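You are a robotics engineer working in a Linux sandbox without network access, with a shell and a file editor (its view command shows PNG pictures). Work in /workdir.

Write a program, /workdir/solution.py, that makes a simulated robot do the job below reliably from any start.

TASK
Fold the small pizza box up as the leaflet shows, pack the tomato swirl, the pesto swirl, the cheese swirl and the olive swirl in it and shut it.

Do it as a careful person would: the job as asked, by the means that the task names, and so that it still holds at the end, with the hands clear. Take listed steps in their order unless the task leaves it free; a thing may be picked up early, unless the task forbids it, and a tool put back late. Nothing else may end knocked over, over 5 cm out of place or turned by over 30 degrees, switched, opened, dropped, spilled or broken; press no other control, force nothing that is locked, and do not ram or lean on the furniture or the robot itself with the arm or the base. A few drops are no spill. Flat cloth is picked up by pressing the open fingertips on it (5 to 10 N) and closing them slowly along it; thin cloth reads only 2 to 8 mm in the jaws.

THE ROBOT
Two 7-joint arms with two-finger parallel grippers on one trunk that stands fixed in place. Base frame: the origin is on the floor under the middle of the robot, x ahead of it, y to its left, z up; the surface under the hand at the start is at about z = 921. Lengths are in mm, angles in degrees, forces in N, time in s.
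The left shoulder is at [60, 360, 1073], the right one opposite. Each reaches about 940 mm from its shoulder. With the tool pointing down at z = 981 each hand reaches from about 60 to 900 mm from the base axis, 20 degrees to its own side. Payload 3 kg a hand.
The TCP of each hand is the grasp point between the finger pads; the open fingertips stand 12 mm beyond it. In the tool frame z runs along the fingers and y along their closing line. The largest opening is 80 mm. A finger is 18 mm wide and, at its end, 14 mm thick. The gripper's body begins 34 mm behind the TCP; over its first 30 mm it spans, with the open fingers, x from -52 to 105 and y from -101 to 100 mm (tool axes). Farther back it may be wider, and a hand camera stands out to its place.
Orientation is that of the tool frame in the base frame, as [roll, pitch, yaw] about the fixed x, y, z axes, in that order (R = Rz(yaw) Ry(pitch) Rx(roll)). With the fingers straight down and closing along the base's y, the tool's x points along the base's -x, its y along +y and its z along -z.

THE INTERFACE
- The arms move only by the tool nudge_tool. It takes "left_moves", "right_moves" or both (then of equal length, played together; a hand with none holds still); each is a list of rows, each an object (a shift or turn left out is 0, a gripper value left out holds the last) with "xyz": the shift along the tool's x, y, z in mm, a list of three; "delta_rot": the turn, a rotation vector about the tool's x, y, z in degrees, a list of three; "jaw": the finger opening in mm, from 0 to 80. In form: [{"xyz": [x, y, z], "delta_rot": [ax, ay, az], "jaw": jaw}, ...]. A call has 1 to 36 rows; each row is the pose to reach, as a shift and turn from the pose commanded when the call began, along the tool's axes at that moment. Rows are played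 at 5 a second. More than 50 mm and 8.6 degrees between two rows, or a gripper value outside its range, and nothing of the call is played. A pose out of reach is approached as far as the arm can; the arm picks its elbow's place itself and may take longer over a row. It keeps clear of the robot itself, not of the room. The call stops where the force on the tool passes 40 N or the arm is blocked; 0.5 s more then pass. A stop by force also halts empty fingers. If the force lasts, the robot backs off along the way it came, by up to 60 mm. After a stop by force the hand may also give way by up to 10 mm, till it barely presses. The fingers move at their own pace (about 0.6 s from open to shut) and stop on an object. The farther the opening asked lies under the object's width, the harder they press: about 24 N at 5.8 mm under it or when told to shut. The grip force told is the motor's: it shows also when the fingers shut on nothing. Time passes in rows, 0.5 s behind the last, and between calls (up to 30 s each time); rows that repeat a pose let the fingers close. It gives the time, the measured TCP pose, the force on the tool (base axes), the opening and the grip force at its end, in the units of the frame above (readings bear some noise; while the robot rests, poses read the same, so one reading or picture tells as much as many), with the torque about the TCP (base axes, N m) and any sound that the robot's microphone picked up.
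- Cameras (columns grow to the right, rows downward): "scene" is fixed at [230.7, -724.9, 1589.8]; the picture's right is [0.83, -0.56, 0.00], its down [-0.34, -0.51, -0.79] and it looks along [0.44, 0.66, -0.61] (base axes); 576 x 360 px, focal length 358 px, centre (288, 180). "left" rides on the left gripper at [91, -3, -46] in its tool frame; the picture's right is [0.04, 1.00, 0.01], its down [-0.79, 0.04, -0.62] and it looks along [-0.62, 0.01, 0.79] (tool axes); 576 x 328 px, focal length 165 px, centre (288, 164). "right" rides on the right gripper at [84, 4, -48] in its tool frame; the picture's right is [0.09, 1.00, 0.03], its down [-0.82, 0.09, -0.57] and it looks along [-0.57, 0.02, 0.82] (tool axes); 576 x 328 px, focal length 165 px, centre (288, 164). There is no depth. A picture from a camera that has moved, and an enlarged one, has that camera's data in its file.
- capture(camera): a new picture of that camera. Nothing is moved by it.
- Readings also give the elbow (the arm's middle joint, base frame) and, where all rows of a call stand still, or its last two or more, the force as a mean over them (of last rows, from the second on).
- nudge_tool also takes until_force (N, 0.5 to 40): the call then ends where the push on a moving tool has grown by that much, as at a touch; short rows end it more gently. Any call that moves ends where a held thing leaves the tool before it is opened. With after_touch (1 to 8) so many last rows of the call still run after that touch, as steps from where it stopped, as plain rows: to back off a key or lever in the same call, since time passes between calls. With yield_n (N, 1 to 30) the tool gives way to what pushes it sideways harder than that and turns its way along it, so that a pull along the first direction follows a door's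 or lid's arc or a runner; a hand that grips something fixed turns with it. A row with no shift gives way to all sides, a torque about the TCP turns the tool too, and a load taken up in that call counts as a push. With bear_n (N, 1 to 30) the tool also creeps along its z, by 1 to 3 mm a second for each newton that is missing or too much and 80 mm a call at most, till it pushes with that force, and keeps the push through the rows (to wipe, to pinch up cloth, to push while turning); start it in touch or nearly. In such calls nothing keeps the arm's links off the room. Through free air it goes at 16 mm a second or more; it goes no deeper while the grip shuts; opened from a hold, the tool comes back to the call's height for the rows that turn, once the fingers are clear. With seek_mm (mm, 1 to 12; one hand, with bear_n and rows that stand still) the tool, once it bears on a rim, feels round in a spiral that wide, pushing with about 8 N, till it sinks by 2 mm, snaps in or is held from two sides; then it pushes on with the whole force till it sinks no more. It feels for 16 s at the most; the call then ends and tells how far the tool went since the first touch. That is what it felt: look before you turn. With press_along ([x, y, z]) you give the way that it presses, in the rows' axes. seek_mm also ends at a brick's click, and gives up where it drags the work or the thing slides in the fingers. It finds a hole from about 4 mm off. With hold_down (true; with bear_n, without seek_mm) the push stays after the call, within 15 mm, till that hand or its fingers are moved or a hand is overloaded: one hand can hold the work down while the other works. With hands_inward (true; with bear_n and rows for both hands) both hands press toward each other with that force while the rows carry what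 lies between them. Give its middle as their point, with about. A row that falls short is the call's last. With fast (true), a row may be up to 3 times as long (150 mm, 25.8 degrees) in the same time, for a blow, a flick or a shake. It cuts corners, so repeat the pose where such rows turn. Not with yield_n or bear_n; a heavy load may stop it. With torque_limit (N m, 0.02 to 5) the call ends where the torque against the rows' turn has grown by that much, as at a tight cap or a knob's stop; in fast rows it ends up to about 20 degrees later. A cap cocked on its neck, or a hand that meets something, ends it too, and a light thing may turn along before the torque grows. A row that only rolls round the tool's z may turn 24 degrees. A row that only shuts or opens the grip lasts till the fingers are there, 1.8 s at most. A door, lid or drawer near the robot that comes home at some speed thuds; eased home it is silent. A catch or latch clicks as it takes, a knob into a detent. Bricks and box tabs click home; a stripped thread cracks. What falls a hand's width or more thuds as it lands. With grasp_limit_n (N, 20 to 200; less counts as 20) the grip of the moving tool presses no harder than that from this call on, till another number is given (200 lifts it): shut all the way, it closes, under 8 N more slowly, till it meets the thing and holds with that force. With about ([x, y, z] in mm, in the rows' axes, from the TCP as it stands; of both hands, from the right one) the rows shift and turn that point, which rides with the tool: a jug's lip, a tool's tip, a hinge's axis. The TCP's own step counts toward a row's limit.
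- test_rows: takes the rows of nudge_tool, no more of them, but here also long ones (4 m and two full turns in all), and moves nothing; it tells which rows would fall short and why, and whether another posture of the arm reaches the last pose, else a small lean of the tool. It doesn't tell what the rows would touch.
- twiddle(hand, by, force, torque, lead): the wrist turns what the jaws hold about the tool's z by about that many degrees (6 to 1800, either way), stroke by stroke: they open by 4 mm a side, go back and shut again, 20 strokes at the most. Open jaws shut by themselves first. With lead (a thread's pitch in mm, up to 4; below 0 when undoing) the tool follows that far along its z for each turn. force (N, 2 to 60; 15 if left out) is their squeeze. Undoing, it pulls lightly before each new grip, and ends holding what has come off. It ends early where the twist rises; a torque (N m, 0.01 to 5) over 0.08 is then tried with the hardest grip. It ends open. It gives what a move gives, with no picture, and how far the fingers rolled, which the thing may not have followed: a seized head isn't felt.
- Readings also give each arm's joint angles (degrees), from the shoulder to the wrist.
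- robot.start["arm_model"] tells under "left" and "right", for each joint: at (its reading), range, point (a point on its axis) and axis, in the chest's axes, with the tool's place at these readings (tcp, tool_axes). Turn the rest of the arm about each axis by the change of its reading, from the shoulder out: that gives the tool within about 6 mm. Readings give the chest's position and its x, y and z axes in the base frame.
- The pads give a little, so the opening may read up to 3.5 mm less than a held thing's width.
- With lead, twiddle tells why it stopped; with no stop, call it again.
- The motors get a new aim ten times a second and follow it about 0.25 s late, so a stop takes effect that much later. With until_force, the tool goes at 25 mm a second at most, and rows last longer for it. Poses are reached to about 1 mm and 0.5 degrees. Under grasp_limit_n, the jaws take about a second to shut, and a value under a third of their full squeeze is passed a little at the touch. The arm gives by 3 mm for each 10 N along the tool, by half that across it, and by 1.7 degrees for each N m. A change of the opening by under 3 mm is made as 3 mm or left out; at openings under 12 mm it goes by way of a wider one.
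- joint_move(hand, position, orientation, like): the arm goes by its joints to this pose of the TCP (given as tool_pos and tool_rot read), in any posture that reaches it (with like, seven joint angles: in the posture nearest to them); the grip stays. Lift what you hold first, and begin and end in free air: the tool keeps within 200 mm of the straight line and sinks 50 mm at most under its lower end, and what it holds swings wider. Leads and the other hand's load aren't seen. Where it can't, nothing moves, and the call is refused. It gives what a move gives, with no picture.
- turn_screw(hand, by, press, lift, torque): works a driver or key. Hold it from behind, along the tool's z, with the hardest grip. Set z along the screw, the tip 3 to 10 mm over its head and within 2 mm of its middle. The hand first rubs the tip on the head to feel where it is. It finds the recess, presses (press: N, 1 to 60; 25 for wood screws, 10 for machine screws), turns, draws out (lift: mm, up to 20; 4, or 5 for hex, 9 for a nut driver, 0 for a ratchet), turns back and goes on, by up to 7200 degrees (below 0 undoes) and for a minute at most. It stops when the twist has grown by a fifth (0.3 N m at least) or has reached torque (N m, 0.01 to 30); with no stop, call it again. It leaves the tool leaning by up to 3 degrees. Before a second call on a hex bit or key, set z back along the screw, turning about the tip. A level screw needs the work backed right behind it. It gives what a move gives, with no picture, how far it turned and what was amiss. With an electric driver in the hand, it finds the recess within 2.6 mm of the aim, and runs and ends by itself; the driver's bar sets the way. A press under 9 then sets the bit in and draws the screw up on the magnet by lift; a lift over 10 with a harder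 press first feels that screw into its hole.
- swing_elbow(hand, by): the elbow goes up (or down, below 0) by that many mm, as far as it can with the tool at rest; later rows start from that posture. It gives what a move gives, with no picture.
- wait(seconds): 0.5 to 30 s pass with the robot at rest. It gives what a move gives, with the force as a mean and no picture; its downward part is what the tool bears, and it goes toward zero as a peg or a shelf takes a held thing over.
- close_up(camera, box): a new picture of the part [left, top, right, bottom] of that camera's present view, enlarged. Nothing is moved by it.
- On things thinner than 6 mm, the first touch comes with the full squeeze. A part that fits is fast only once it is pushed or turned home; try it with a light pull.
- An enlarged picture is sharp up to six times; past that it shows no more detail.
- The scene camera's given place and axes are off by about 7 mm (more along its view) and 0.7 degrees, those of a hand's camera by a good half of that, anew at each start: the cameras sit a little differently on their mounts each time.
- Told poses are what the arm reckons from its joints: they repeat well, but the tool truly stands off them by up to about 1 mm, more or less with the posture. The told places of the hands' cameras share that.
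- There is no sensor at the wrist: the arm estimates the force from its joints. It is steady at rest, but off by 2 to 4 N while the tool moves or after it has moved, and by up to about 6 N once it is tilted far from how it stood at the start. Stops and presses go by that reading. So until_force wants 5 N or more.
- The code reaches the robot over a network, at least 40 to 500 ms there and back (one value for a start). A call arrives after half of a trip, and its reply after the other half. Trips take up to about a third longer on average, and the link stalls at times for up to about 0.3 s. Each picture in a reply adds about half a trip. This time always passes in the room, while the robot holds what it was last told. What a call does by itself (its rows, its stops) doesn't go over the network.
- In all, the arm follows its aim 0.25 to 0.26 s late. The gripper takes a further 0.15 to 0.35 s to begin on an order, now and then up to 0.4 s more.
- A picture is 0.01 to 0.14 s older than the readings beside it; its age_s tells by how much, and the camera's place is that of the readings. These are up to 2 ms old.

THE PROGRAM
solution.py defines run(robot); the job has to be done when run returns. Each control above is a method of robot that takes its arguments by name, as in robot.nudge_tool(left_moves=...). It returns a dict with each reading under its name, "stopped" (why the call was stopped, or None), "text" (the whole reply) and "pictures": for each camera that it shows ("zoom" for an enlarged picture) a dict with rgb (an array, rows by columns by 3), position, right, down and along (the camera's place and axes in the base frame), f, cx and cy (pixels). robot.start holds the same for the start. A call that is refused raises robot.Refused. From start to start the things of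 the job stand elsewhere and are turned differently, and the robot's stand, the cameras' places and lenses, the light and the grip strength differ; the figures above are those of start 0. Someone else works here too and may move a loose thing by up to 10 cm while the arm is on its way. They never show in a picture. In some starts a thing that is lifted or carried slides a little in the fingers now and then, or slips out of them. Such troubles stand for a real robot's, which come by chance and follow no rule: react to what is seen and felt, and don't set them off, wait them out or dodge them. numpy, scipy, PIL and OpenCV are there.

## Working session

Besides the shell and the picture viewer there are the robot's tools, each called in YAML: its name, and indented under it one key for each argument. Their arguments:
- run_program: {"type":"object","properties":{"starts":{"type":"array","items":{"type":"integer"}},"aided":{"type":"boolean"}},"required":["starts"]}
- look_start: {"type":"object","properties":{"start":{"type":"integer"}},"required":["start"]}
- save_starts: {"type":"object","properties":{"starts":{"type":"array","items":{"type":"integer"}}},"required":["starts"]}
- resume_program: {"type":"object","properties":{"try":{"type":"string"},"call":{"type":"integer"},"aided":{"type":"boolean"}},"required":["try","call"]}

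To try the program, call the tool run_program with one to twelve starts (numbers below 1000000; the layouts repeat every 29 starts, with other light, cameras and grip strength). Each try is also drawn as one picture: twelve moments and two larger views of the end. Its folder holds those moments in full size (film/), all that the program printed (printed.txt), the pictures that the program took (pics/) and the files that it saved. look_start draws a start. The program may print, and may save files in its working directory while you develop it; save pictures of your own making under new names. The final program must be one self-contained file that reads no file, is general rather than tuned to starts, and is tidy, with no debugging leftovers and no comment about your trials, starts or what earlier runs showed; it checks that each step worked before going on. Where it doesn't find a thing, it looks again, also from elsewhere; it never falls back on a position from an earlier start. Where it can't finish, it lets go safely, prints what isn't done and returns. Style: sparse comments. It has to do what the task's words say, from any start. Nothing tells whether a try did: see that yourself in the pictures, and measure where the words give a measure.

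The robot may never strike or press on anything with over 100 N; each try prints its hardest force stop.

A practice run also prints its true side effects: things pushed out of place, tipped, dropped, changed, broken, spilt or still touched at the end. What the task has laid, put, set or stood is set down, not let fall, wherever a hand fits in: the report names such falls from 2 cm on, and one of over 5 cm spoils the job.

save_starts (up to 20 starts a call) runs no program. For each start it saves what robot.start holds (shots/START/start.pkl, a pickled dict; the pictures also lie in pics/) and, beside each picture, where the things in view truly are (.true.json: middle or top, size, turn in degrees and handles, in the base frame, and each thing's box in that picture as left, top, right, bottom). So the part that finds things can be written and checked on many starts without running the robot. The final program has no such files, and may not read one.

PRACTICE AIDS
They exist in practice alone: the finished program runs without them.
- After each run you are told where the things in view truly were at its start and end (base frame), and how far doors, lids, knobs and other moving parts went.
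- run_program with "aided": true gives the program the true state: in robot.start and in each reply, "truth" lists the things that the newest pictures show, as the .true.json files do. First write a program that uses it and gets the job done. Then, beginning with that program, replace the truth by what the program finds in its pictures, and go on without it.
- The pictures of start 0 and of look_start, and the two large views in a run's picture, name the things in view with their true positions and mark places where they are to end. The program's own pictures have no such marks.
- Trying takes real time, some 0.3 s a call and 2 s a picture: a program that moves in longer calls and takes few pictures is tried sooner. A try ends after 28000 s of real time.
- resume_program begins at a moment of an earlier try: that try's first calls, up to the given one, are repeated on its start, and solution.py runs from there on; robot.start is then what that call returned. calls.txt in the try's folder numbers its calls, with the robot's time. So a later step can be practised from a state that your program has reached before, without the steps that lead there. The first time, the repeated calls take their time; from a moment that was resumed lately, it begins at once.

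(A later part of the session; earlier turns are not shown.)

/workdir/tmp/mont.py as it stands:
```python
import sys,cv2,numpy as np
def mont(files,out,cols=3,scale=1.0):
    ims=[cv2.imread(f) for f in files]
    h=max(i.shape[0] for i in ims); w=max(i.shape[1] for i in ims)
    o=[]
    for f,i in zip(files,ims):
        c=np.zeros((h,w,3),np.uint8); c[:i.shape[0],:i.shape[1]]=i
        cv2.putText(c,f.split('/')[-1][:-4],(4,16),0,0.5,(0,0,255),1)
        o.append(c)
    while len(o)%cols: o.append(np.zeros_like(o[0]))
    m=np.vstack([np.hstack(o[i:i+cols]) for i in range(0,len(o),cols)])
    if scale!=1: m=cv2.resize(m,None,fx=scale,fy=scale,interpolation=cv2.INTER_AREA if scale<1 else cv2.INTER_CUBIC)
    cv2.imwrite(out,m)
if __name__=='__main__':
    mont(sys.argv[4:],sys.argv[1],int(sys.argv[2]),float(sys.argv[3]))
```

```bash
cd /workdir; ls runs | tail -6; ls runs/048*/pics; python3 tmp/mont.py tmp/a.png 4 0.75 $(ls runs/04[89]*/pics/*.png runs/05[0-3]*/pics/*.png | grep -v 000_)
```

```text
048_start13
048_start16
048_start19
048_start20
048_start22
048_start9
runs/048_start13/pics:
000_left.json
000_left.png
000_right.json
000_right.png
000_scene.json
000_scene.png
002_left.json
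002_left.png
003_right.json
003_right.png
005_left.json
005_left.png
006_right.json
006_right.png

runs/048_start16/pics:
000_left.json
000_left.png
000_right.json
000_right.png
000_scene.json
000_scene.png
002_left.json
002_left.png
003_right.json
003_right.png
005_left.json
005_left.png
006_right.json
006_right.png

runs/048_start19/pics:
000_left.json
000_left.png
000_right.json
000_right.png
000_scene.json
000_scene.png
002_left.json
002_left.png
003_right.json
003_right.png
006_left.json
006_left.png
007_right.json
007_right.png

runs/048_start20/pics:
000_left.json
000_left.png
000_right.json
000_right.png
000_scene.json
000_scene.png
002_left.json
002_left.png
003_right.json
003_right.png
005_left.json
005_left.png
006_right.json
006_right.png

runs/048_start22/pics:
000_left.json
000_left.png
000_right.json
000_right.png
000_scene.json
000_scene.png
002_left.json
002_left.png
003_right.json
003_right.png
005_left.json
005_left.png
006_right.json
006_right.png

runs/048_start9/pics:
000_left.json
000_left.png
000_right.json
000_right.png
000_scene.json
000_scene.png
002_left.json
002_left.png
003_right.json
003_right.png
005_left.json
005_left.png
006_right.json
006_right.pngls: cannot access 'runs/05[0-3]*/pics/*.png': No such file or directory
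```

View /workdir/tmp/a.png

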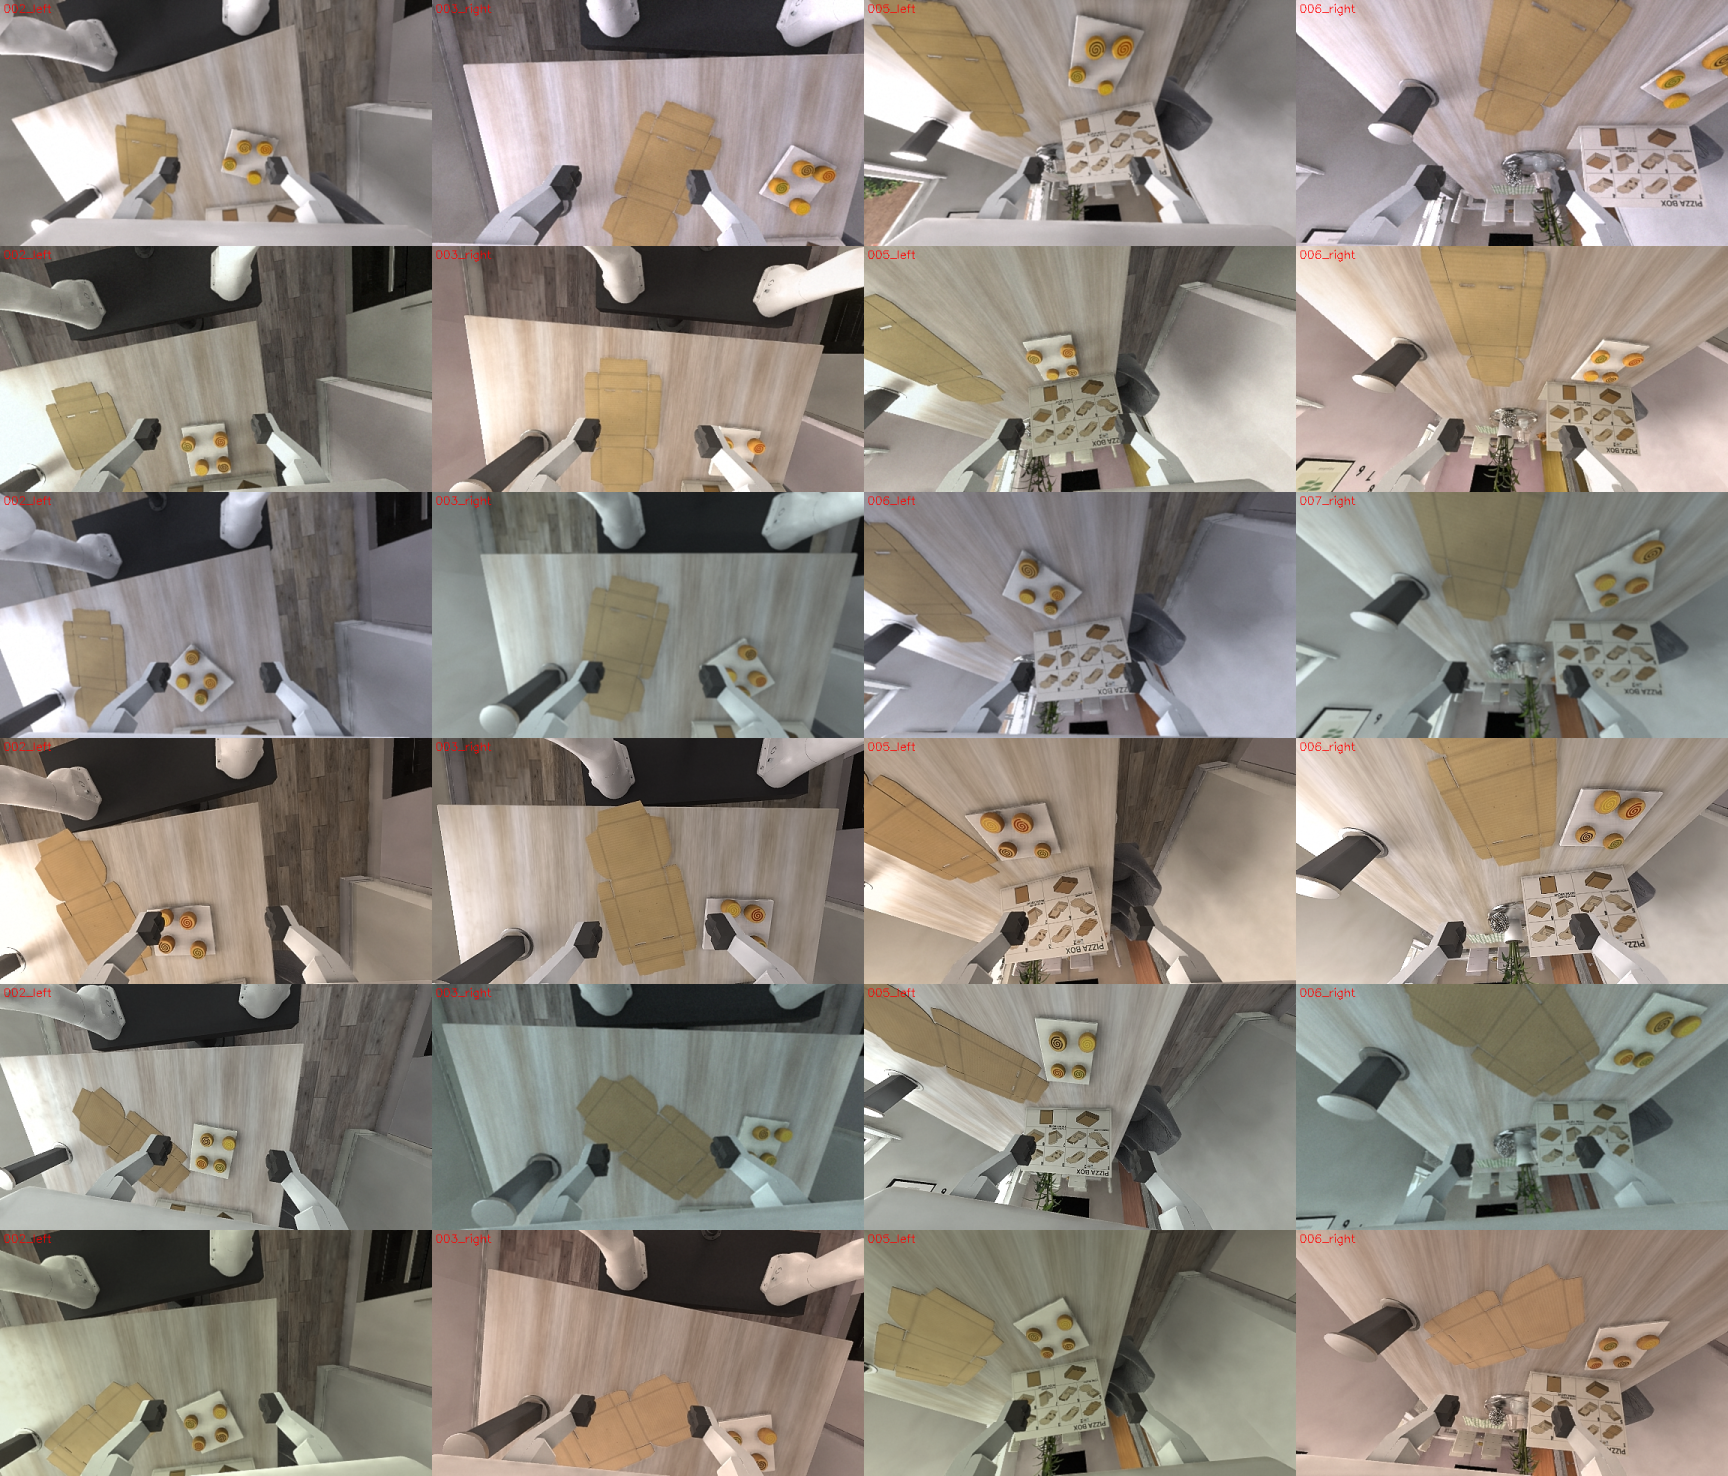

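```bash
cd /workdir && cat mk.sh && wc -l src/*.py && cat src/core.py
```

```text
Run 29: crease is stiff to ~7 deg then nearly constant moment -> hinges yield one after another (front wall, wall top, inner). Front wall passes between splayed sides (98) and swings ears in -> hold side upright, pull contact outward before inner wall goes below level.
Run 31: holder lifts tray 14 so pad gets chain edge high -> works. Roll OK; unheld side's ear got dragged to 106 and popped back at 13 N (improve). 'held thing left the tool' stops occur while jaws close on springy card -> ignore.
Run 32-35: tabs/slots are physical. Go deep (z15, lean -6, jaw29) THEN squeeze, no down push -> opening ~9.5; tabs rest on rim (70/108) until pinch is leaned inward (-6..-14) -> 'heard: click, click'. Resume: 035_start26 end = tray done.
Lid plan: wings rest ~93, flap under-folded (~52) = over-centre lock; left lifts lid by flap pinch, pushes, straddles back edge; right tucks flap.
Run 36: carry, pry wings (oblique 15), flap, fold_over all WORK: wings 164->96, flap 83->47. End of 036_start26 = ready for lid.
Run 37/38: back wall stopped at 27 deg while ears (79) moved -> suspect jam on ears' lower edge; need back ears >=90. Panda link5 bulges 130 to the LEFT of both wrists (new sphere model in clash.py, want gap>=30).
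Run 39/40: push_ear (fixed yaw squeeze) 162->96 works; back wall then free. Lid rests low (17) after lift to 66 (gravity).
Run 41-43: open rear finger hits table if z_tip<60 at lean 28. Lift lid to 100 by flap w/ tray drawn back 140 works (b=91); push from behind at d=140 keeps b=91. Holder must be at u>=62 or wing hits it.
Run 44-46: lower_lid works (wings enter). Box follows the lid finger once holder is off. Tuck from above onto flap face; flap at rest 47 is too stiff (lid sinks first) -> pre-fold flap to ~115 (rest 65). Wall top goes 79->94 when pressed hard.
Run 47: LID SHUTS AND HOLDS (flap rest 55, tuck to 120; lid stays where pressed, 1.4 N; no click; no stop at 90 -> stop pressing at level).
#!/bin/bash
cd /workdir; cat "$@" > solution.py; python3 -m py_compile solution.py
   23 src/aid.py
   50 src/clash.py
  181 src/core.py
   31 src/dev.py
   14 src/e1.py
   31 src/e10.py
   23 src/e11.py
   24 src/e12.py
   18 src/e13.py
   22 src/e14.py
   16 src/e15.py
    6 src/e16.py
   21 src/e17.py
   15 src/e18.py
    7 src/e19.py
   34 src/e2.py
    9 src/e20.py
    7 src/e21.py
   45 src/e3.py
   22 src/e4.py
   11 src/e5.py
   27 src/e6.py
   25 src/e7.py
   13 src/e8.py
   36 src/e9.py
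  271 src/fold.py
  271 src/fold_v1.py
 1253 total
import re

import numpy as np
import cv2
from scipy.spatial.transform import Rotation as Rot

SIDES = ('left', 'right')
SIGN = {'left': 1, 'right': -1}
OTHER = {'left': 'right', 'right': 'left'}
X, Y, Z = np.eye(3)


class Failed(Exception):
    pass


def vec(*a):
    return np.array(a, float)


def unit(v):
    return np.asarray(v, float) / np.linalg.norm(v)


def norm(v):
    return float(np.linalg.norm(v))


def wrap(deg):
    return (deg + 180) % 360 - 180


def cos(deg):
    return np.cos(np.radians(deg))


def sin(deg):
    return np.sin(np.radians(deg))


def heading(v):
    return float(np.degrees(np.arctan2(v[1], v[0])))


def turn(axis, deg):
    return Rot.from_rotvec(unit(axis) * np.radians(deg)).as_matrix()


def rotvec(R):
    return np.degrees(Rot.from_matrix(R).as_rotvec())


def down(yaw, toward=X, lean=0):
    """Fingers down, the camera toward the robot at yaw 0; the wrist leans toward a direction."""
    return turn(np.cross(Z, toward), lean) @ turn(Z, yaw) @ np.diag([-1., 1., -1.])


class Frame:
    """A place on the table. The box's frame has x toward its front wall."""

    def __init__(self, origin, yaw):
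        self.o, self.yaw, self.R = np.array(origin, float), float(yaw), turn(Z, yaw)

    def world(self, p):
        return self.o + np.asarray(p, float) @ self.R.T

    def local(self, p):
        return (np.asarray(p, float) - self.o) @ self.R

    def pose(self, p, R, jaw=None, spot=(0, 0, 12)):
        """The tool pose that puts a spot of the hand at p."""
        Q = self.R @ R
        return self.world(p) - Q @ vec(*spot), Q, jaw


class Rig:
    def __init__(self, robot):
        self.robot = robot
        self.last = robot.start
        self.carrying = False
        self.cmd = {s: self.pose(s) for s in SIDES}
        self.shoulder = {s: vec(*robot.start['chest position']) + robot.start['arm_model'][s]['point'][0]
                         for s in SIDES} if 'arm_model' in robot.start else {s: vec(60, 360 * SIGN[s], 1073) for s in SIDES}

    def pose(self, s):
        return (vec(*self.last[s + '_tool_pos']),
                Rot.from_euler('xyz', self.last[s + '_tool_rot'], degrees=True).as_matrix())

    def spot(self, s, spot=(0, 0, 12)):
        p, R = self.pose(s)
        return p + R @ vec(*spot)

    def force(self, s):
        return vec(*self.last[s + '_force'])

    def dense(self, s, way, mm, deg):
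        p, R = self.cmd[s]
        out = []
        for q, Q, *jaw in way:
            rv = rotvec(R.T @ Q)
            n = int(np.ceil(max(1, norm(q - p) / mm - 1e-6, norm(rv) / deg - 1e-6)))
            for i in range(1, n + 1):
                out.append((p + (q - p) * i / n, R @ Rot.from_rotvec(rv * i / n, degrees=True).as_matrix(),
                            jaw[0] if jaw else None))
            p, R = q, Q
        return out

    def go(self, ways, mm=45, deg=8, **options):
        """Plays waypoints (position, rotation, jaw) for one or both hands. False if a force ended it."""
        ways = {s: self.dense(s, w, mm, deg) for s, w in ways.items()}
        n = max(len(w) for w in ways.values())
        for w in ways.values():
            w += [w[-1]] * (n - len(w))
        i = 0
        while i < n:
            m = min(36, n - i)
            for s, w in ways.items():
                m = next((k for k in range(m) if norm(rotvec(self.cmd[s][1].T @ w[i + k][1])) > 160), m)
            moves = {}
            for s, w in ways.items():
                p, R = self.cmd[s]
                moves[s + '_moves'] = [
                    dict(xyz=(R.T @ (q - p)).tolist(), delta_rot=rotvec(R.T @ Q).tolist(),
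                         **({} if jaw is None else {'jaw': float(jaw)})) for q, Q, jaw in w[i:i + m]]
            self.last = self.robot.nudge_tool(**moves, **options)
            if self.last['stopped']:
                self.cmd = {s: self.pose(s) for s in SIDES}
                row = re.search(r'row (\d+)', self.last['stopped'])
                if self.carrying or 'left the tool' not in self.last['stopped']:
                    return False
                i += int(row[1]) if row else m
                continue
            i += m
            for s, w in ways.items():
                self.cmd[s] = w[i - 1][:2]
                if 'bear_n' in options:
                    self.cmd[s] = self.pose(s)
                elif norm(self.pose(s)[0] - self.cmd[s][0]) > 16:
                    self.cmd[s] = self.pose(s)
                    raise Failed('the %s hand fell short of its pose' % s + self.last['text'])
        return True

    def settle(self, *sides):
        """In free air the commanded pose is the measured one."""
        for s in sides:
            p, R = self.pose(s)
            if norm(p - self.cmd[s][0]) > 1.6:
                self.cmd[s] = (p, R)

    def wound(self, s, p, R):
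        """Yaw (in the wrist's range) and lean of a pose."""
        axis = np.cross(Z, -R[:, 2])
        lean = np.zeros(3) if norm(axis) < 1e-9 else unit(axis) * np.degrees(np.arccos(np.clip(-R[2, 2], -1, 1)))
        yaw = heading((Rot.from_rotvec(-lean, degrees=True).as_matrix() @ R)[:, 1]) - 90
        middle = heading(p - self.shoulder[s]) - 45 * SIGN[s]
        return middle + wrap(yaw - middle), lean

    def sweep(self, s, a, b, n):
        (ya, la), (yb, lb) = self.wound(s, *a[:2]), self.wound(s, *b[:2])
        return [(a[0] + (b[0] - a[0]) * t,
                 Rot.from_rotvec(la + (lb - la) * t, degrees=True).as_matrix() @ down(ya + (yb - ya) * t),
                 b[2] if len(b) > 2 else None) for t in np.arange(1, n + 1) / n]

    def steps(self, s, a, b):
        (ya, la), (yb, lb) = self.wound(s, *a[:2]), self.wound(s, *b[:2])
        return int(np.ceil(max(1, norm(b[0] - a[0]) / 45, np.hypot(yb - ya, norm(lb - la)) / 7.5)))

    def fly(self, *legs):
        """Free-air legs, each {side: pose}; the hands keep in step."""
        sides = [s for s in SIDES if any(s in leg for leg in legs)]
        at = {s: self.cmd[s] for s in sides}
        ways = {s: [] for s in sides}
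        for leg in legs:
            to = {s: leg.get(s, at[s]) for s in sides}
            n = max(self.steps(s, at[s], to[s]) for s in sides)
            for s in sides:
                ways[s] += self.sweep(s, at[s], to[s], n)
            at = to
        if not self.go(ways, mm=50, deg=8.5):
            raise Failed('a hand met something on its way' + self.last['text'])
        self.settle(*sides)
```

```bash
cd /workdir && cat src/fold.py
```

```text
CARD = 3.2
HIGH = 130
TOE = (-9, 0, 12)


def ray(deg):
    return vec(cos(deg), 0, sin(deg))


def lid_point(a, reach, off=CARD / 2):
    """A point of the lid when it has swung up by a degrees, the back wall first."""
    return vec(-91.5, 0, CARD / 2) + 51.2 * ray(180 - min(90.5, .93 * a)) + reach * ray(180 - a) + off * ray(270 - a)


class Folder:
    def __init__(self, robot):
        self.robot = robot
        self.rig = Rig(robot)

    def lifted(self, s, z=HIGH, pose=None):
        p, *rest = pose or self.rig.cmd[s]
        return (p + Z * max(0, self.box.o[2] + z + 12 - p[2]), *rest)

    def travel(self, goals, height=HIGH):
        """Up, apart, round, together and down."""
        g = self.rig
        up = {s: self.lifted(s, height) for s in SIDES}
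        over = {s: self.lifted(s, height, goal) for s, goal in goals.items()}
        middle = np.mean([over.get(s, up[s])[0][1] for s in SIDES])

        def apart(poses):
            return {s: (p + Y * SIGN[s] * max(0, 160 - SIGN[s] * (p[1] - middle)), *rest)
                    for s, (p, *rest) in poses.items()}

        g.fly(up, apart(up), apart(over), over, goals)

    def work(self, s, way, **options):
        if not self.rig.go({s: way}, **options):
            raise Failed('a force stop: ' + self.rig.last['stopped'])

    def pressed(self, s, depth, brace=0):
        """The pose that presses the fingertips on the card; the arm's give makes about 2 N a millimetre."""
        p, R = self.rig.cmd[s]
        low = p[2] + 12 * R[2, 2] - np.abs(R[2, :2]) @ (9, 13.5)
        return p + Z * (self.box.o[2] + CARD - depth - low) + brace, R

    def hold(self, s, depth=9, brace=0):
        self.work(s, [self.pressed(s, depth), self.pressed(s, depth, brace)], mm=2)

    def pinch(self, *sides):
        g = self.rig
        g.go({s: [(*g.cmd[s], 0)] * 4 for s in sides})
        self.note('pinch', *[g.last[s + '_opening'] for s in sides])

    def let_go(self, *sides, z=HIGH, jaw=None):
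        g = self.rig
        if jaw:
            g.go({s: [(*g.cmd[s], jaw)] * 3 for s in sides})
        for s in sides:
            g.cmd[s] = g.pose(s)
        g.fly({s: self.lifted(s, z) for s in sides})

    def slide(self, path, at):
        """Presses on the flat blank and slides it through a list of places."""
        g, b = self.rig, self.box
        R = {s: down(0, Y * SIGN[s], 8) for s in at}
        self.travel({s: (b.world(at[s]) - 12 * R[s][:, 2], R[s], 0) for s in at})
        g.go({s: [self.pressed(s, 4)] for s in at}, mm=2)
        self.note('pressed')
        g.go({s: [(g.cmd[s][0] + f.world(at[s]) - b.world(at[s]), R[s]) for f in path] for s in at}, mm=20)
        self.note('slid')
        self.let_go(*at)

    def pry(self, s, holder, hinge, out, length, yaw, top=32, jaw=50):
        """Lifts a flat flap off the table with a finger pad pressed on its edge."""
        g, b = self.rig, self.box
        x, y = (out @ down(yaw))[:2]
        toe = (-9 * np.sign(np.round(x, 3)), np.sign(y) * jaw / 2, 12)
        away = down(yaw)[:, 1] * np.sign(y)

        def at(r, z):
            return b.pose(hinge + out * r + Z * z, down(yaw, away, np.interp(z, [8, 25], [4.2, 9])), jaw, toe)

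        def where():
            p = b.local(g.spot(s, toe)) - hinge
            return vec(p @ out, p[2])

        self.travel({s: at(length + 9, 9), OTHER[s]: holder})
        self.hold(OTHER[s], 11, b.R @ out * 4)
        for bite in (7.5, 8.5, 9.5):
            self.work(s, [at(length + 9, 9), at(length + 7, 4)])
            self.work(s, [at(length + 5, -.5), at(length - 4, -.5), at(length - 4, -.5)], mm=2.5)
            edge, floor = where()
            self.note('bite', where())
            r = edge - bite
            self.work(s, [at(r, -.5)] * 2 + [at(r * cos(a), floor + r * sin(a)) for a in [*range(4, top, 4), *[top] * 10]])
            reach = norm(where() - (0, floor))
            self.note('top', where(), round(reach - r, 1), look=True)
            self.work(s, [at(r * cos(a), floor + r * sin(a)) for a, r in ((top - 8, r + 1), (top - 16, r + 5), (12, length + 12))], mm=8)
            if reach > r + 2.5:
                return
        raise Failed('a flap would not come off the table')

    def fold_over(self, s, holder, hinge, out, radius, start, end, dwell=5):
        """Pushes a raised flap over with the shut fingers and waits for the crease to set."""
        def at(a, r=radius):
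            p = hinge + turn(np.cross(out, Z), a) @ (out * r - Z * CARD / 2) + Z * CARD / 2
            return self.box.pose(p, down(heading(-out), out, np.interp(a, [0, 90, 155, 178], [4, 20, 20, 0])), 0, TOE)

        self.travel({s: at(start, radius + 22), OTHER[s]: holder})
        self.hold(OTHER[s])
        self.work(s, [at(a) for a in np.linspace(start, end, int((end - start) / 7) + 1)], mm=10)
        self.robot.wait(seconds=dwell)
        self.note('over', look=True)
        self.work(s, [at(a) for a in np.linspace(end, 60, 7)] + [at(55, radius + 25)])
        self.let_go(*SIDES)

    def presser(self, p, away, lean=14):
        return self.box.pose((*p, 9), down(heading(-away), away, lean), 0)

    def wall_grip(self, k, u, splay=12, lean=15):
        R = turn(X, -splay * k) @ down(90 + 90 * np.sign(u), X * np.sign(u), lean)
        return self.box.pose((u, (86.5 + 32 * sin(splay)) * k, 33), R, 50)

    def fold_ear(self, s, end, over):
        """One hand holds the far side wall while the other turns an ear in."""
        b, k = self.box, SIGN[s]

        def at(a, jaw=None):
            along = vec(end * cos(a), -k * sin(a), 0)
            return b.pose(vec(88.3 * end, 86.5 * k, 33) + along * 39, down(heading(along)), jaw)

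        self.travel({OTHER[s]: self.wall_grip(-k, -55 * end), s: at(0, 50)})
        self.pinch(*SIDES)
        self.work(s, [at(a) for a in np.linspace(0, over, 22)])
        self.robot.wait(seconds=5)
        self.note('over', look=True)
        self.work(s, [at(a) for a in np.linspace(over, 80, 9)])
        self.let_go(*SIDES, jaw=40)

    def push_ear(self, s, end, start, over):
        """One hand holds the far side wall; a finger of the other pushes an ear round against its own wall."""
        b, k = self.box, SIGN[s]

        def at(a, r=36):
            p = vec(88.3 * end, 86.5 * k, 31) + r * vec(end * cos(a), -k * sin(a), 0) + CARD / 2 * vec(end * sin(a), k * cos(a), 0)
            pad = k * p[1] + np.interp(a, [80, 100], [13.5, 0])
            jaw = np.interp(a, [70, 100], [55, 88.1 - pad])
            return b.pose((p[0] + 9 * end, k * (pad + jaw / 2), p[2]), down(90 + 90 * end), jaw)

        self.travel({OTHER[s]: self.wall_grip(-k, -55 * end, 3), s: at(start)})
        self.pinch(OTHER[s])
        self.work(s, [at(a) for a in np.linspace(start, over, int((over - start) / 7))])
        self.robot.wait(seconds=5)
        self.note('over', self.rig.last[s + '_opening'], look=True)
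        self.work(s, [at(a) for a in np.linspace(over, 75, 9)])
        self.let_go(*SIDES, jaw=55)

    def roll_front(self, s):
        b, g = self.box, self.rig
        yaw = -90 * SIGN[s]
        outer = np.sign((X @ down(yaw))[1])

        def point(wall, top, inner, reach):
            way = wall + top + inner
            return vec(91.5, 0, CARD / 2) + 51 * ray(wall) + 7.1 * ray(wall + top) + reach * ray(way) + CARD / 2 * ray(way - 90)

        def at(p, lean, jaw, y):
            return b.pose(p + Y * 14 * SIGN[s], down(yaw, X, lean), jaw, (0, outer * y, 12))

        self.travel({OTHER[s]: self.wall_grip(-SIGN[s], -58, .5), s: at((207, 0, 9), 4.2, 50, 25)})
        self.pinch(OTHER[s])
        p, R = g.cmd[OTHER[s]]
        self.work(OTHER[s], [(p + Z * 14, R)], mm=5)
        self.work(s, [at((u, 0, z), 12, 50, 25) for u, z in ((205, 6), (203, 4), (192.5, 4))], mm=3)
        self.note('bite', look=True)
        self.work(OTHER[s], [(p, R)], mm=5)
        self.note('bite', look=True)
        way = [at(point(a, min(4, a / 3), min(4, a / 3), np.interp(a, [30, 75], [43, 37])), 12, 50, 25)
               for a in [3, *range(6, 87, 4)]]
        self.work(s, way, mm=10)
        self.robot.wait(seconds=3)
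        self.note('lifted', look=True)
        self.work(s, way[:13:-3] + [at((175, 0, 122), 12, 45, 22.5), at((182, 0, 122), 12, 45, -36), at((182, 0, 70), 12, 45, -36)], mm=20)
        self.note('rest', look=True)
        self.work(s, [at(point(*a, 44), lean, 45, -36) for *a, lean in
                      ((42, 0, 0, 12), (55, 3, 3, 14), (70, 5, 5, 18), (90, 6, 6, 22), (92, 25, 9, 26), (91, 50, 10, 28))]
                  + [at(point(*a, 30.5), 28, 45, -22.5) for a in ((89, 62, 10), (86, 75, 12), (85, 85, 15))], mm=6)
        self.note('level', look=True)
        for part in (((95.5, 31, 22, 43), (94.5, 29, 14, 40)), ((94, 26, 6, 36), (93.5, 23, 0, 32)), ((93.3, 19, 0, 26), (93.3, 15, 0, 20)), ((93.3, 12, 0, 14),)):
            self.work(s, [at((u, 0, z), lean, jaw, jaw / 2) for u, z, lean, jaw in part for _ in range(3)])
            self.note('down', g.last[s + '_opening'], look=True)
        self.work(s, [at((93.1, 0, 12), 0, 0, 5.2)] * 6)
        self.note('shut', g.last[s + '_opening'], look=True)
        print([l for l in g.last['text'].split('\n') if not l.startswith(('left_', 'right_', 'chest'))])
        self.let_go(*SIDES, jaw=36)

    def carry(self, s, path):
        g, b = self.rig, self.box
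        self.travel({s: self.wall_grip(SIGN[s], -50, 1)})
        self.pinch(s)
        p, R = g.cmd[s]
        self.work(s, [(f.world(b.local(p)), f.R @ b.R.T @ R) for f in path], mm=25)
        self.let_go(s, jaw=40)

    def lift_lid(self, s, top=100):
        """Creases the back wall by the flap while the other hand draws the tray within reach."""
        g, b, t = self.rig, self.box, OTHER[s]
        grip = self.wall_grip(-SIGN[s], 25, 1, 30)

        def shift(a):
            return -b.R[:, 0] * np.interp(a, [50, 100], [0, 140])

        def at(a, jaw=None):
            flap, taut = np.interp(a, [0, 100], [68, 30]), np.interp(a, [0, 30], [0, 3])
            p = vec(-91.5, 30 * SIGN[s], CARD / 2) + (224.3 + taut) * ray(180 - a) + 24 * ray(180 - flap - a)
            return Frame(b.o + shift(a), b.yaw).pose(p, down(-90 * SIGN[s], -X, 88 - flap - a), jaw)

        def swing(angles):
            g.go({s: [at(a) for a in angles], t: [(grip[0] + shift(a), grip[1]) for a in angles]})

        self.travel({t: grip, s: at(0, 50)})
        self.pinch(*SIDES)
        swing(range(0, top + 1, 5))
        self.robot.wait(seconds=5)
        self.note('lifted', look=True)
        swing(range(top, 49, -5))
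        self.work(s, [at(50, 50)] * 3)
        self.note('rest', look=True)

    def on_lid(self, s, p, y=53.5):
        yaw = -90 * SIGN[s]
        return self.box.pose(p + Y * 12 * SIGN[s], down(yaw, -X, 28), 80, (0, np.sign((X @ down(yaw))[1]) * y, 12))

    def lower_lid(self, s):
        g, b, t = self.rig, self.box, OTHER[s]
        self.work(t, [(*g.cmd[t], 40)] * 5 + [self.wall_grip(-SIGN[s], 62, 1, 33)])
        self.pinch(t)
        self.work(s, [self.lifted(s, 240), self.on_lid(s, (-325, 0, 265)), self.on_lid(s, (-325, 0, 95))], mm=35)
        self.work(s, [self.on_lid(s, lid_point(a, 173) - 14 * ray(118)) for a in range(30, 61, 5)]
                  + [self.on_lid(s, lid_point(a, np.interp(a, [75, 92, 108, 125], [158, 140, 135, 86]))) for a in range(65, 138, 3)], mm=22)
        self.note('over', look=True)
        p, R = g.cmd[t]
        self.work(t, [(p, R, 40)] * 4 + [(p - R[:, 2] * 45, R), (p - R[:, 2] * 45 + b.R @ vec(100, 0, 20), R)])
        self.work(s, [self.on_lid(s, lid_point(a, 86)) for a in (144, 152)] + [self.on_lid(s, lid_point(a, 72.5), 40) for a in (156, 160)], mm=10)
        self.note('down', look=True)

    def tuck_flap(self, s):
        g, b, t = self.rig, self.box, OTHER[s]

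        def at(p, lean=25):
            return b.pose(p, down(180, X, lean), 40, TOE)

        def tuck(a, flap, reach):
            return at(lid_point(a, 173.1, 0) + reach * ray(180 - a - flap) + CARD / 2 * ray(270 - a - flap))

        self.work(t, [at((150, 0, 125)), at((112, 0, 125)), tuck(160, 35, 37)], mm=25)
        self.work(t, [tuck(160, a, np.interp(a, [45, 120], [36, 24])) for a in range(45, 121, 15)], mm=4)
        self.note('tucked', look=True)
        g.go({s: [self.on_lid(s, lid_point(a, 72.5), 40) for a in range(160, 172)], t: [tuck(a, 120, 24) for a in range(160, 172)]})
        self.note('in', look=True)
        self.work(t, [at((100, 0, 63)), at((100, 0, 105), 15), at((60, 0, 105), 10)], mm=15)
        self.note('free', look=True)
        for z in (75, 65, 60, 56, 53):
            self.work(t, [at((60, 0, z), 10)], mm=4)
            self.note('press', look=True)
        self.robot.wait(seconds=6)
        self.note('pressed', look=True)
        self.let_go(*SIDES)
```

```bash
cd /workdir && cat src/dev.py src/aid.py src/clash.py
```

```text
np.set_printoptions(precision=1, suppress=True, linewidth=200)
PIV = {'back wall': (0, 91.6), 'front wall': (0, -91.6), 'inner wall': (0, -149.6), 'left back ear': (-112.7, 88.3), 'right back ear': (112.7, 88.3),
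       'left front ear': (-112.7, -88.3), 'right front ear': (112.7, -88.3), 'left lid wing': (-82.8, 229.3), 'right lid wing': (81.6, 229.3),
       'left side': (-86.5, 0), 'right side': (86.5, 0), 'lid': (0, 142.7), 'lid flap': (0, 315.8), 'wall top': (0, -142.5)}
def things(r):
    t = r.get('truth') or []
    if isinstance(t, dict): t = t.get('things', t)
    return {x['name'].replace('small pizza box ', ''): x for x in t}
def true_frame(r, flat=True):
    T = things(r); b = T['small pizza box']
    A = [(0, 0)]; B = [b['centre'][:2]]
    for n, p in PIV.items():
        if n in T and (flat or n in ('back wall', 'front wall', 'left side', 'right side')): A.append(p); B.append(T[n]['pivot'][:2])
    A = np.array(A, float); B = np.array(B, float)
    a = A - A.mean(0); c = B - B.mean(0)
    yaw = np.degrees(np.arctan2((a[:, 0] * c[:, 1] - a[:, 1] * c[:, 0]).sum(), (a * c).sum())) if len(A) > 2 else b['yaw']
    R = turn(Z, yaw)
    return np.append(B.mean(0) - R[:2, :2] @ A.mean(0), b['foot_top_z'][0]), R
def show(g, tag='', cam='scene', box=None):
    r = g.robot.close_up(camera=cam, box=box) if box else g.robot.capture(camera=cam)
    T = things(r); b = T.get('small pizza box', {})
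    print('##', tag, g.last.get('time_s'), b.get('centre'), b.get('yaw'), b.get('tilt') or '', *['%s %.0f' % (''.join(w[0] for w in n.split()) + n[-1], t['now']) for n, t in sorted(T.items()) if 'now' in t and n in PIV and abs(t['now']) > 1.5])
    return r
def pix(c, P):
    q = P - c['position']; z = q @ c['along']
    return np.array([c['cx'] + c['f'] * (q @ c['right']) / z, c['cy'] + c['f'] * (q @ c['down']) / z])
def zoom(g, P, tag='', w=200):
    c = g.scene; u = pix(c, P); h = w * 0.625
    u = np.clip(u, [w / 2, h / 2], [576 - w / 2, 360 - h / 2])
    return show(g, tag, 'scene', [int(u[0] - w / 2), int(u[1] - h / 2), int(u[0] + w / 2), int(u[1] + h / 2)])


def _locate(self, tag=''):
    r = show(self.rig, tag)
    o, B = true_frame(r, self.flat)
    self.box = Frame(o, wrap(rotvec(B)[2] - 90))
    self.box.o[2] += 0.4
def _note(self, tag, *a, look=False):
    g = self.rig
    print(' ', tag, (g.last['stopped'] or '')[:40], *[np.array(x) for x in a], *[f"| {s[0]} {self.box.local(g.spot(s))} F {g.force(s) @ self.box.R}" for s in SIDES], *[l for l in g.last['text'].split('\n') if 'sound' in l or 'click' in l])
    if look: show(g, tag)
Folder.locate = _locate; Folder.note = _note; Folder.flat = True
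def between(a,b,n=None):
    d=wrap(b.yaw-a.yaw); n=n or int(max(abs(d)/5,norm(b.o-a.o)/20))+1
    return [Frame(a.o+(b.o-a.o)*t,a.yaw+d*t) for t in np.arange(1,n+1)/n]
def guarded(fn):
    def run(robot):
        f=Folder(robot); f.flat=False
        try: fn(f)
        except Failed as e:
            print('FAILED',str(e)[:150]); f.note('fail',look=True)
            print(*[l for l in f.rig.last['text'].split('\n') if 'joint a' in l or 'reach' in l or 'elbow' in l or 'back' in l or 'way' in l],sep='\n')
    return run

BOXES = [((-9, -14, -6), (9, 14, 12)), ((-11, -26, -34), (11, 26, -6)), ((-23, -100, -60), (23, 100, -34)), ((-31, -102, -104), (31, 102, -60)),
         ((-57, -25, -92), (-22, 25, -48)), ((22, -12, -95), (92, 12, -60)), ((85, -24, -85), (108, 24, -44)), ((-47, -47, -200), (47, 47, -104))]
def _pts():
    out = []
    for lo, hi in BOXES:
        ax = [np.linspace(a, b, int((b - a) / 12) + 2) for a, b in zip(lo, hi)]
        G = np.stack(np.meshgrid(*ax), -1).reshape(-1, 3)
        out.append(G[((G == lo) | (G == hi)).sum(1) >= 2])
    return np.vstack(out)
HPTS = _pts()
def hand_gap(a, b):
    best = 1e9
    for (p, R), (q, Q) in ((a[:2], b[:2]), (b[:2], a[:2])):
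        P = (HPTS @ R.T + p - q) @ Q
        for lo, hi in BOXES:
            d = np.maximum(np.array(lo) - P, P - np.array(hi))
            best = min(best, (np.linalg.norm(np.maximum(d, 0), axis=1) + np.minimum(d.max(1), 0)).min())
    return best
def arm_pts(s, p, R):
    S = vec(60, 360 * SIGN[s], 1073); z = R[:, 2]; top = p - 207 * z
    t = S - top; t = unit(t - z * (t @ z)); w = top + 88 * t
    d = norm(w - S); e = unit(w - S); a = (326.6**2 - 392.8**2 + d * d) / (2 * d); up = unit(Z - e * e[2])
    el = S + e * a + up * np.sqrt(max(0, 326.6**2 - a * a))
    lat = np.cross(z, t); f = unit(el - w)
    sp = [(w + f * r + lat * l, k) for r, l, k in ((0, 78, 52), (50, 75, 48), (100, 65, 45), (150, 45, 48), (200, 15, 58), (260, 0, 58), (320, 0, 62), (390, 0, 75), (0, 0, 50))]
    sp += [((w + top) / 2 - 25 * z, 52), (top - 35 * z, 48), (top + 20 * z, 46), (p - 130 * z, 48)]
    return np.array([c for c, k in sp]), np.array([k for c, k in sp]), d
def arm_gap(a, b):
    (A, ra, d), (B, rb, e) = arm_pts('left', *a[:2]), arm_pts('right', *b[:2])
    best = (np.linalg.norm(A[:, None] - B[None], axis=2) - ra[:, None] - rb[None]).min()
    for C, r, (p, R) in ((A, ra, b[:2]), (B, rb, a[:2])):
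        P = (C - p) @ R
        for lo, hi in BOXES:
            best = min(best, (np.linalg.norm(np.maximum(np.maximum(np.array(lo) - P, P - np.array(hi)), 0), axis=1) - r).min())
    return best, max(d, e)
WORST = {}
_go = Rig.go
def _checked(self, ways, mm=45, deg=8, **o):
    W = {s: self.dense(s, ways[s], mm, deg) if s in ways else [self.cmd[s]] for s in SIDES}
    n = max(len(w) for w in W.values()); G = []
    for i in range(0, n):
        a, b = (W[s][min(i, len(W[s]) - 1)] for s in SIDES)
        j7 = max(abs(self.wound(s, *x[:2])[0] - heading(x[0] - self.shoulder[s]) + 45 * SIGN[s]) for s, x in zip(SIDES, (a, b)))
        G.append((hand_gap(a, b) if norm(a[0] - b[0]) < 330 else 99, *arm_gap(a, b), j7, min((HPTS[HPTS[:, 2] < -30] @ x[1][2]).min() + x[0][2] for x in (a, b)), min(x[0][2] + 12 * x[1][2, 2] - np.abs(x[1][2, :2]) @ (9, 13.5 + (x[2] or 0 if len(x) > 2 else 0) / 2) for x in (a, b))))
    G = np.array(G)
    for k, v in dict(hand=G[:, 0].min(), arm=G[:, 1].min(), reach=-G[:, 2].max(), j7=-G[:, 3].max(), low=G[:, 4].min(), tip=G[:, 5].min()).items(): WORST[k] = min(WORST.get(k, 1e9), v)
    if not getattr(self.robot, 'fake', 0) and (G[:, 0].min() < 5 or G[:, 1].min() < 20 or G[:, 3].max() > 160): print('   !! hand %.0f arm %.0f j7 %.0f t %s' % (G[:, 0].min(), G[:, 1].min(), G[:, 3].max(), self.last.get('time_s')))
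    return _go(self, ways, mm, deg, **o)
Rig.go = _checked
```

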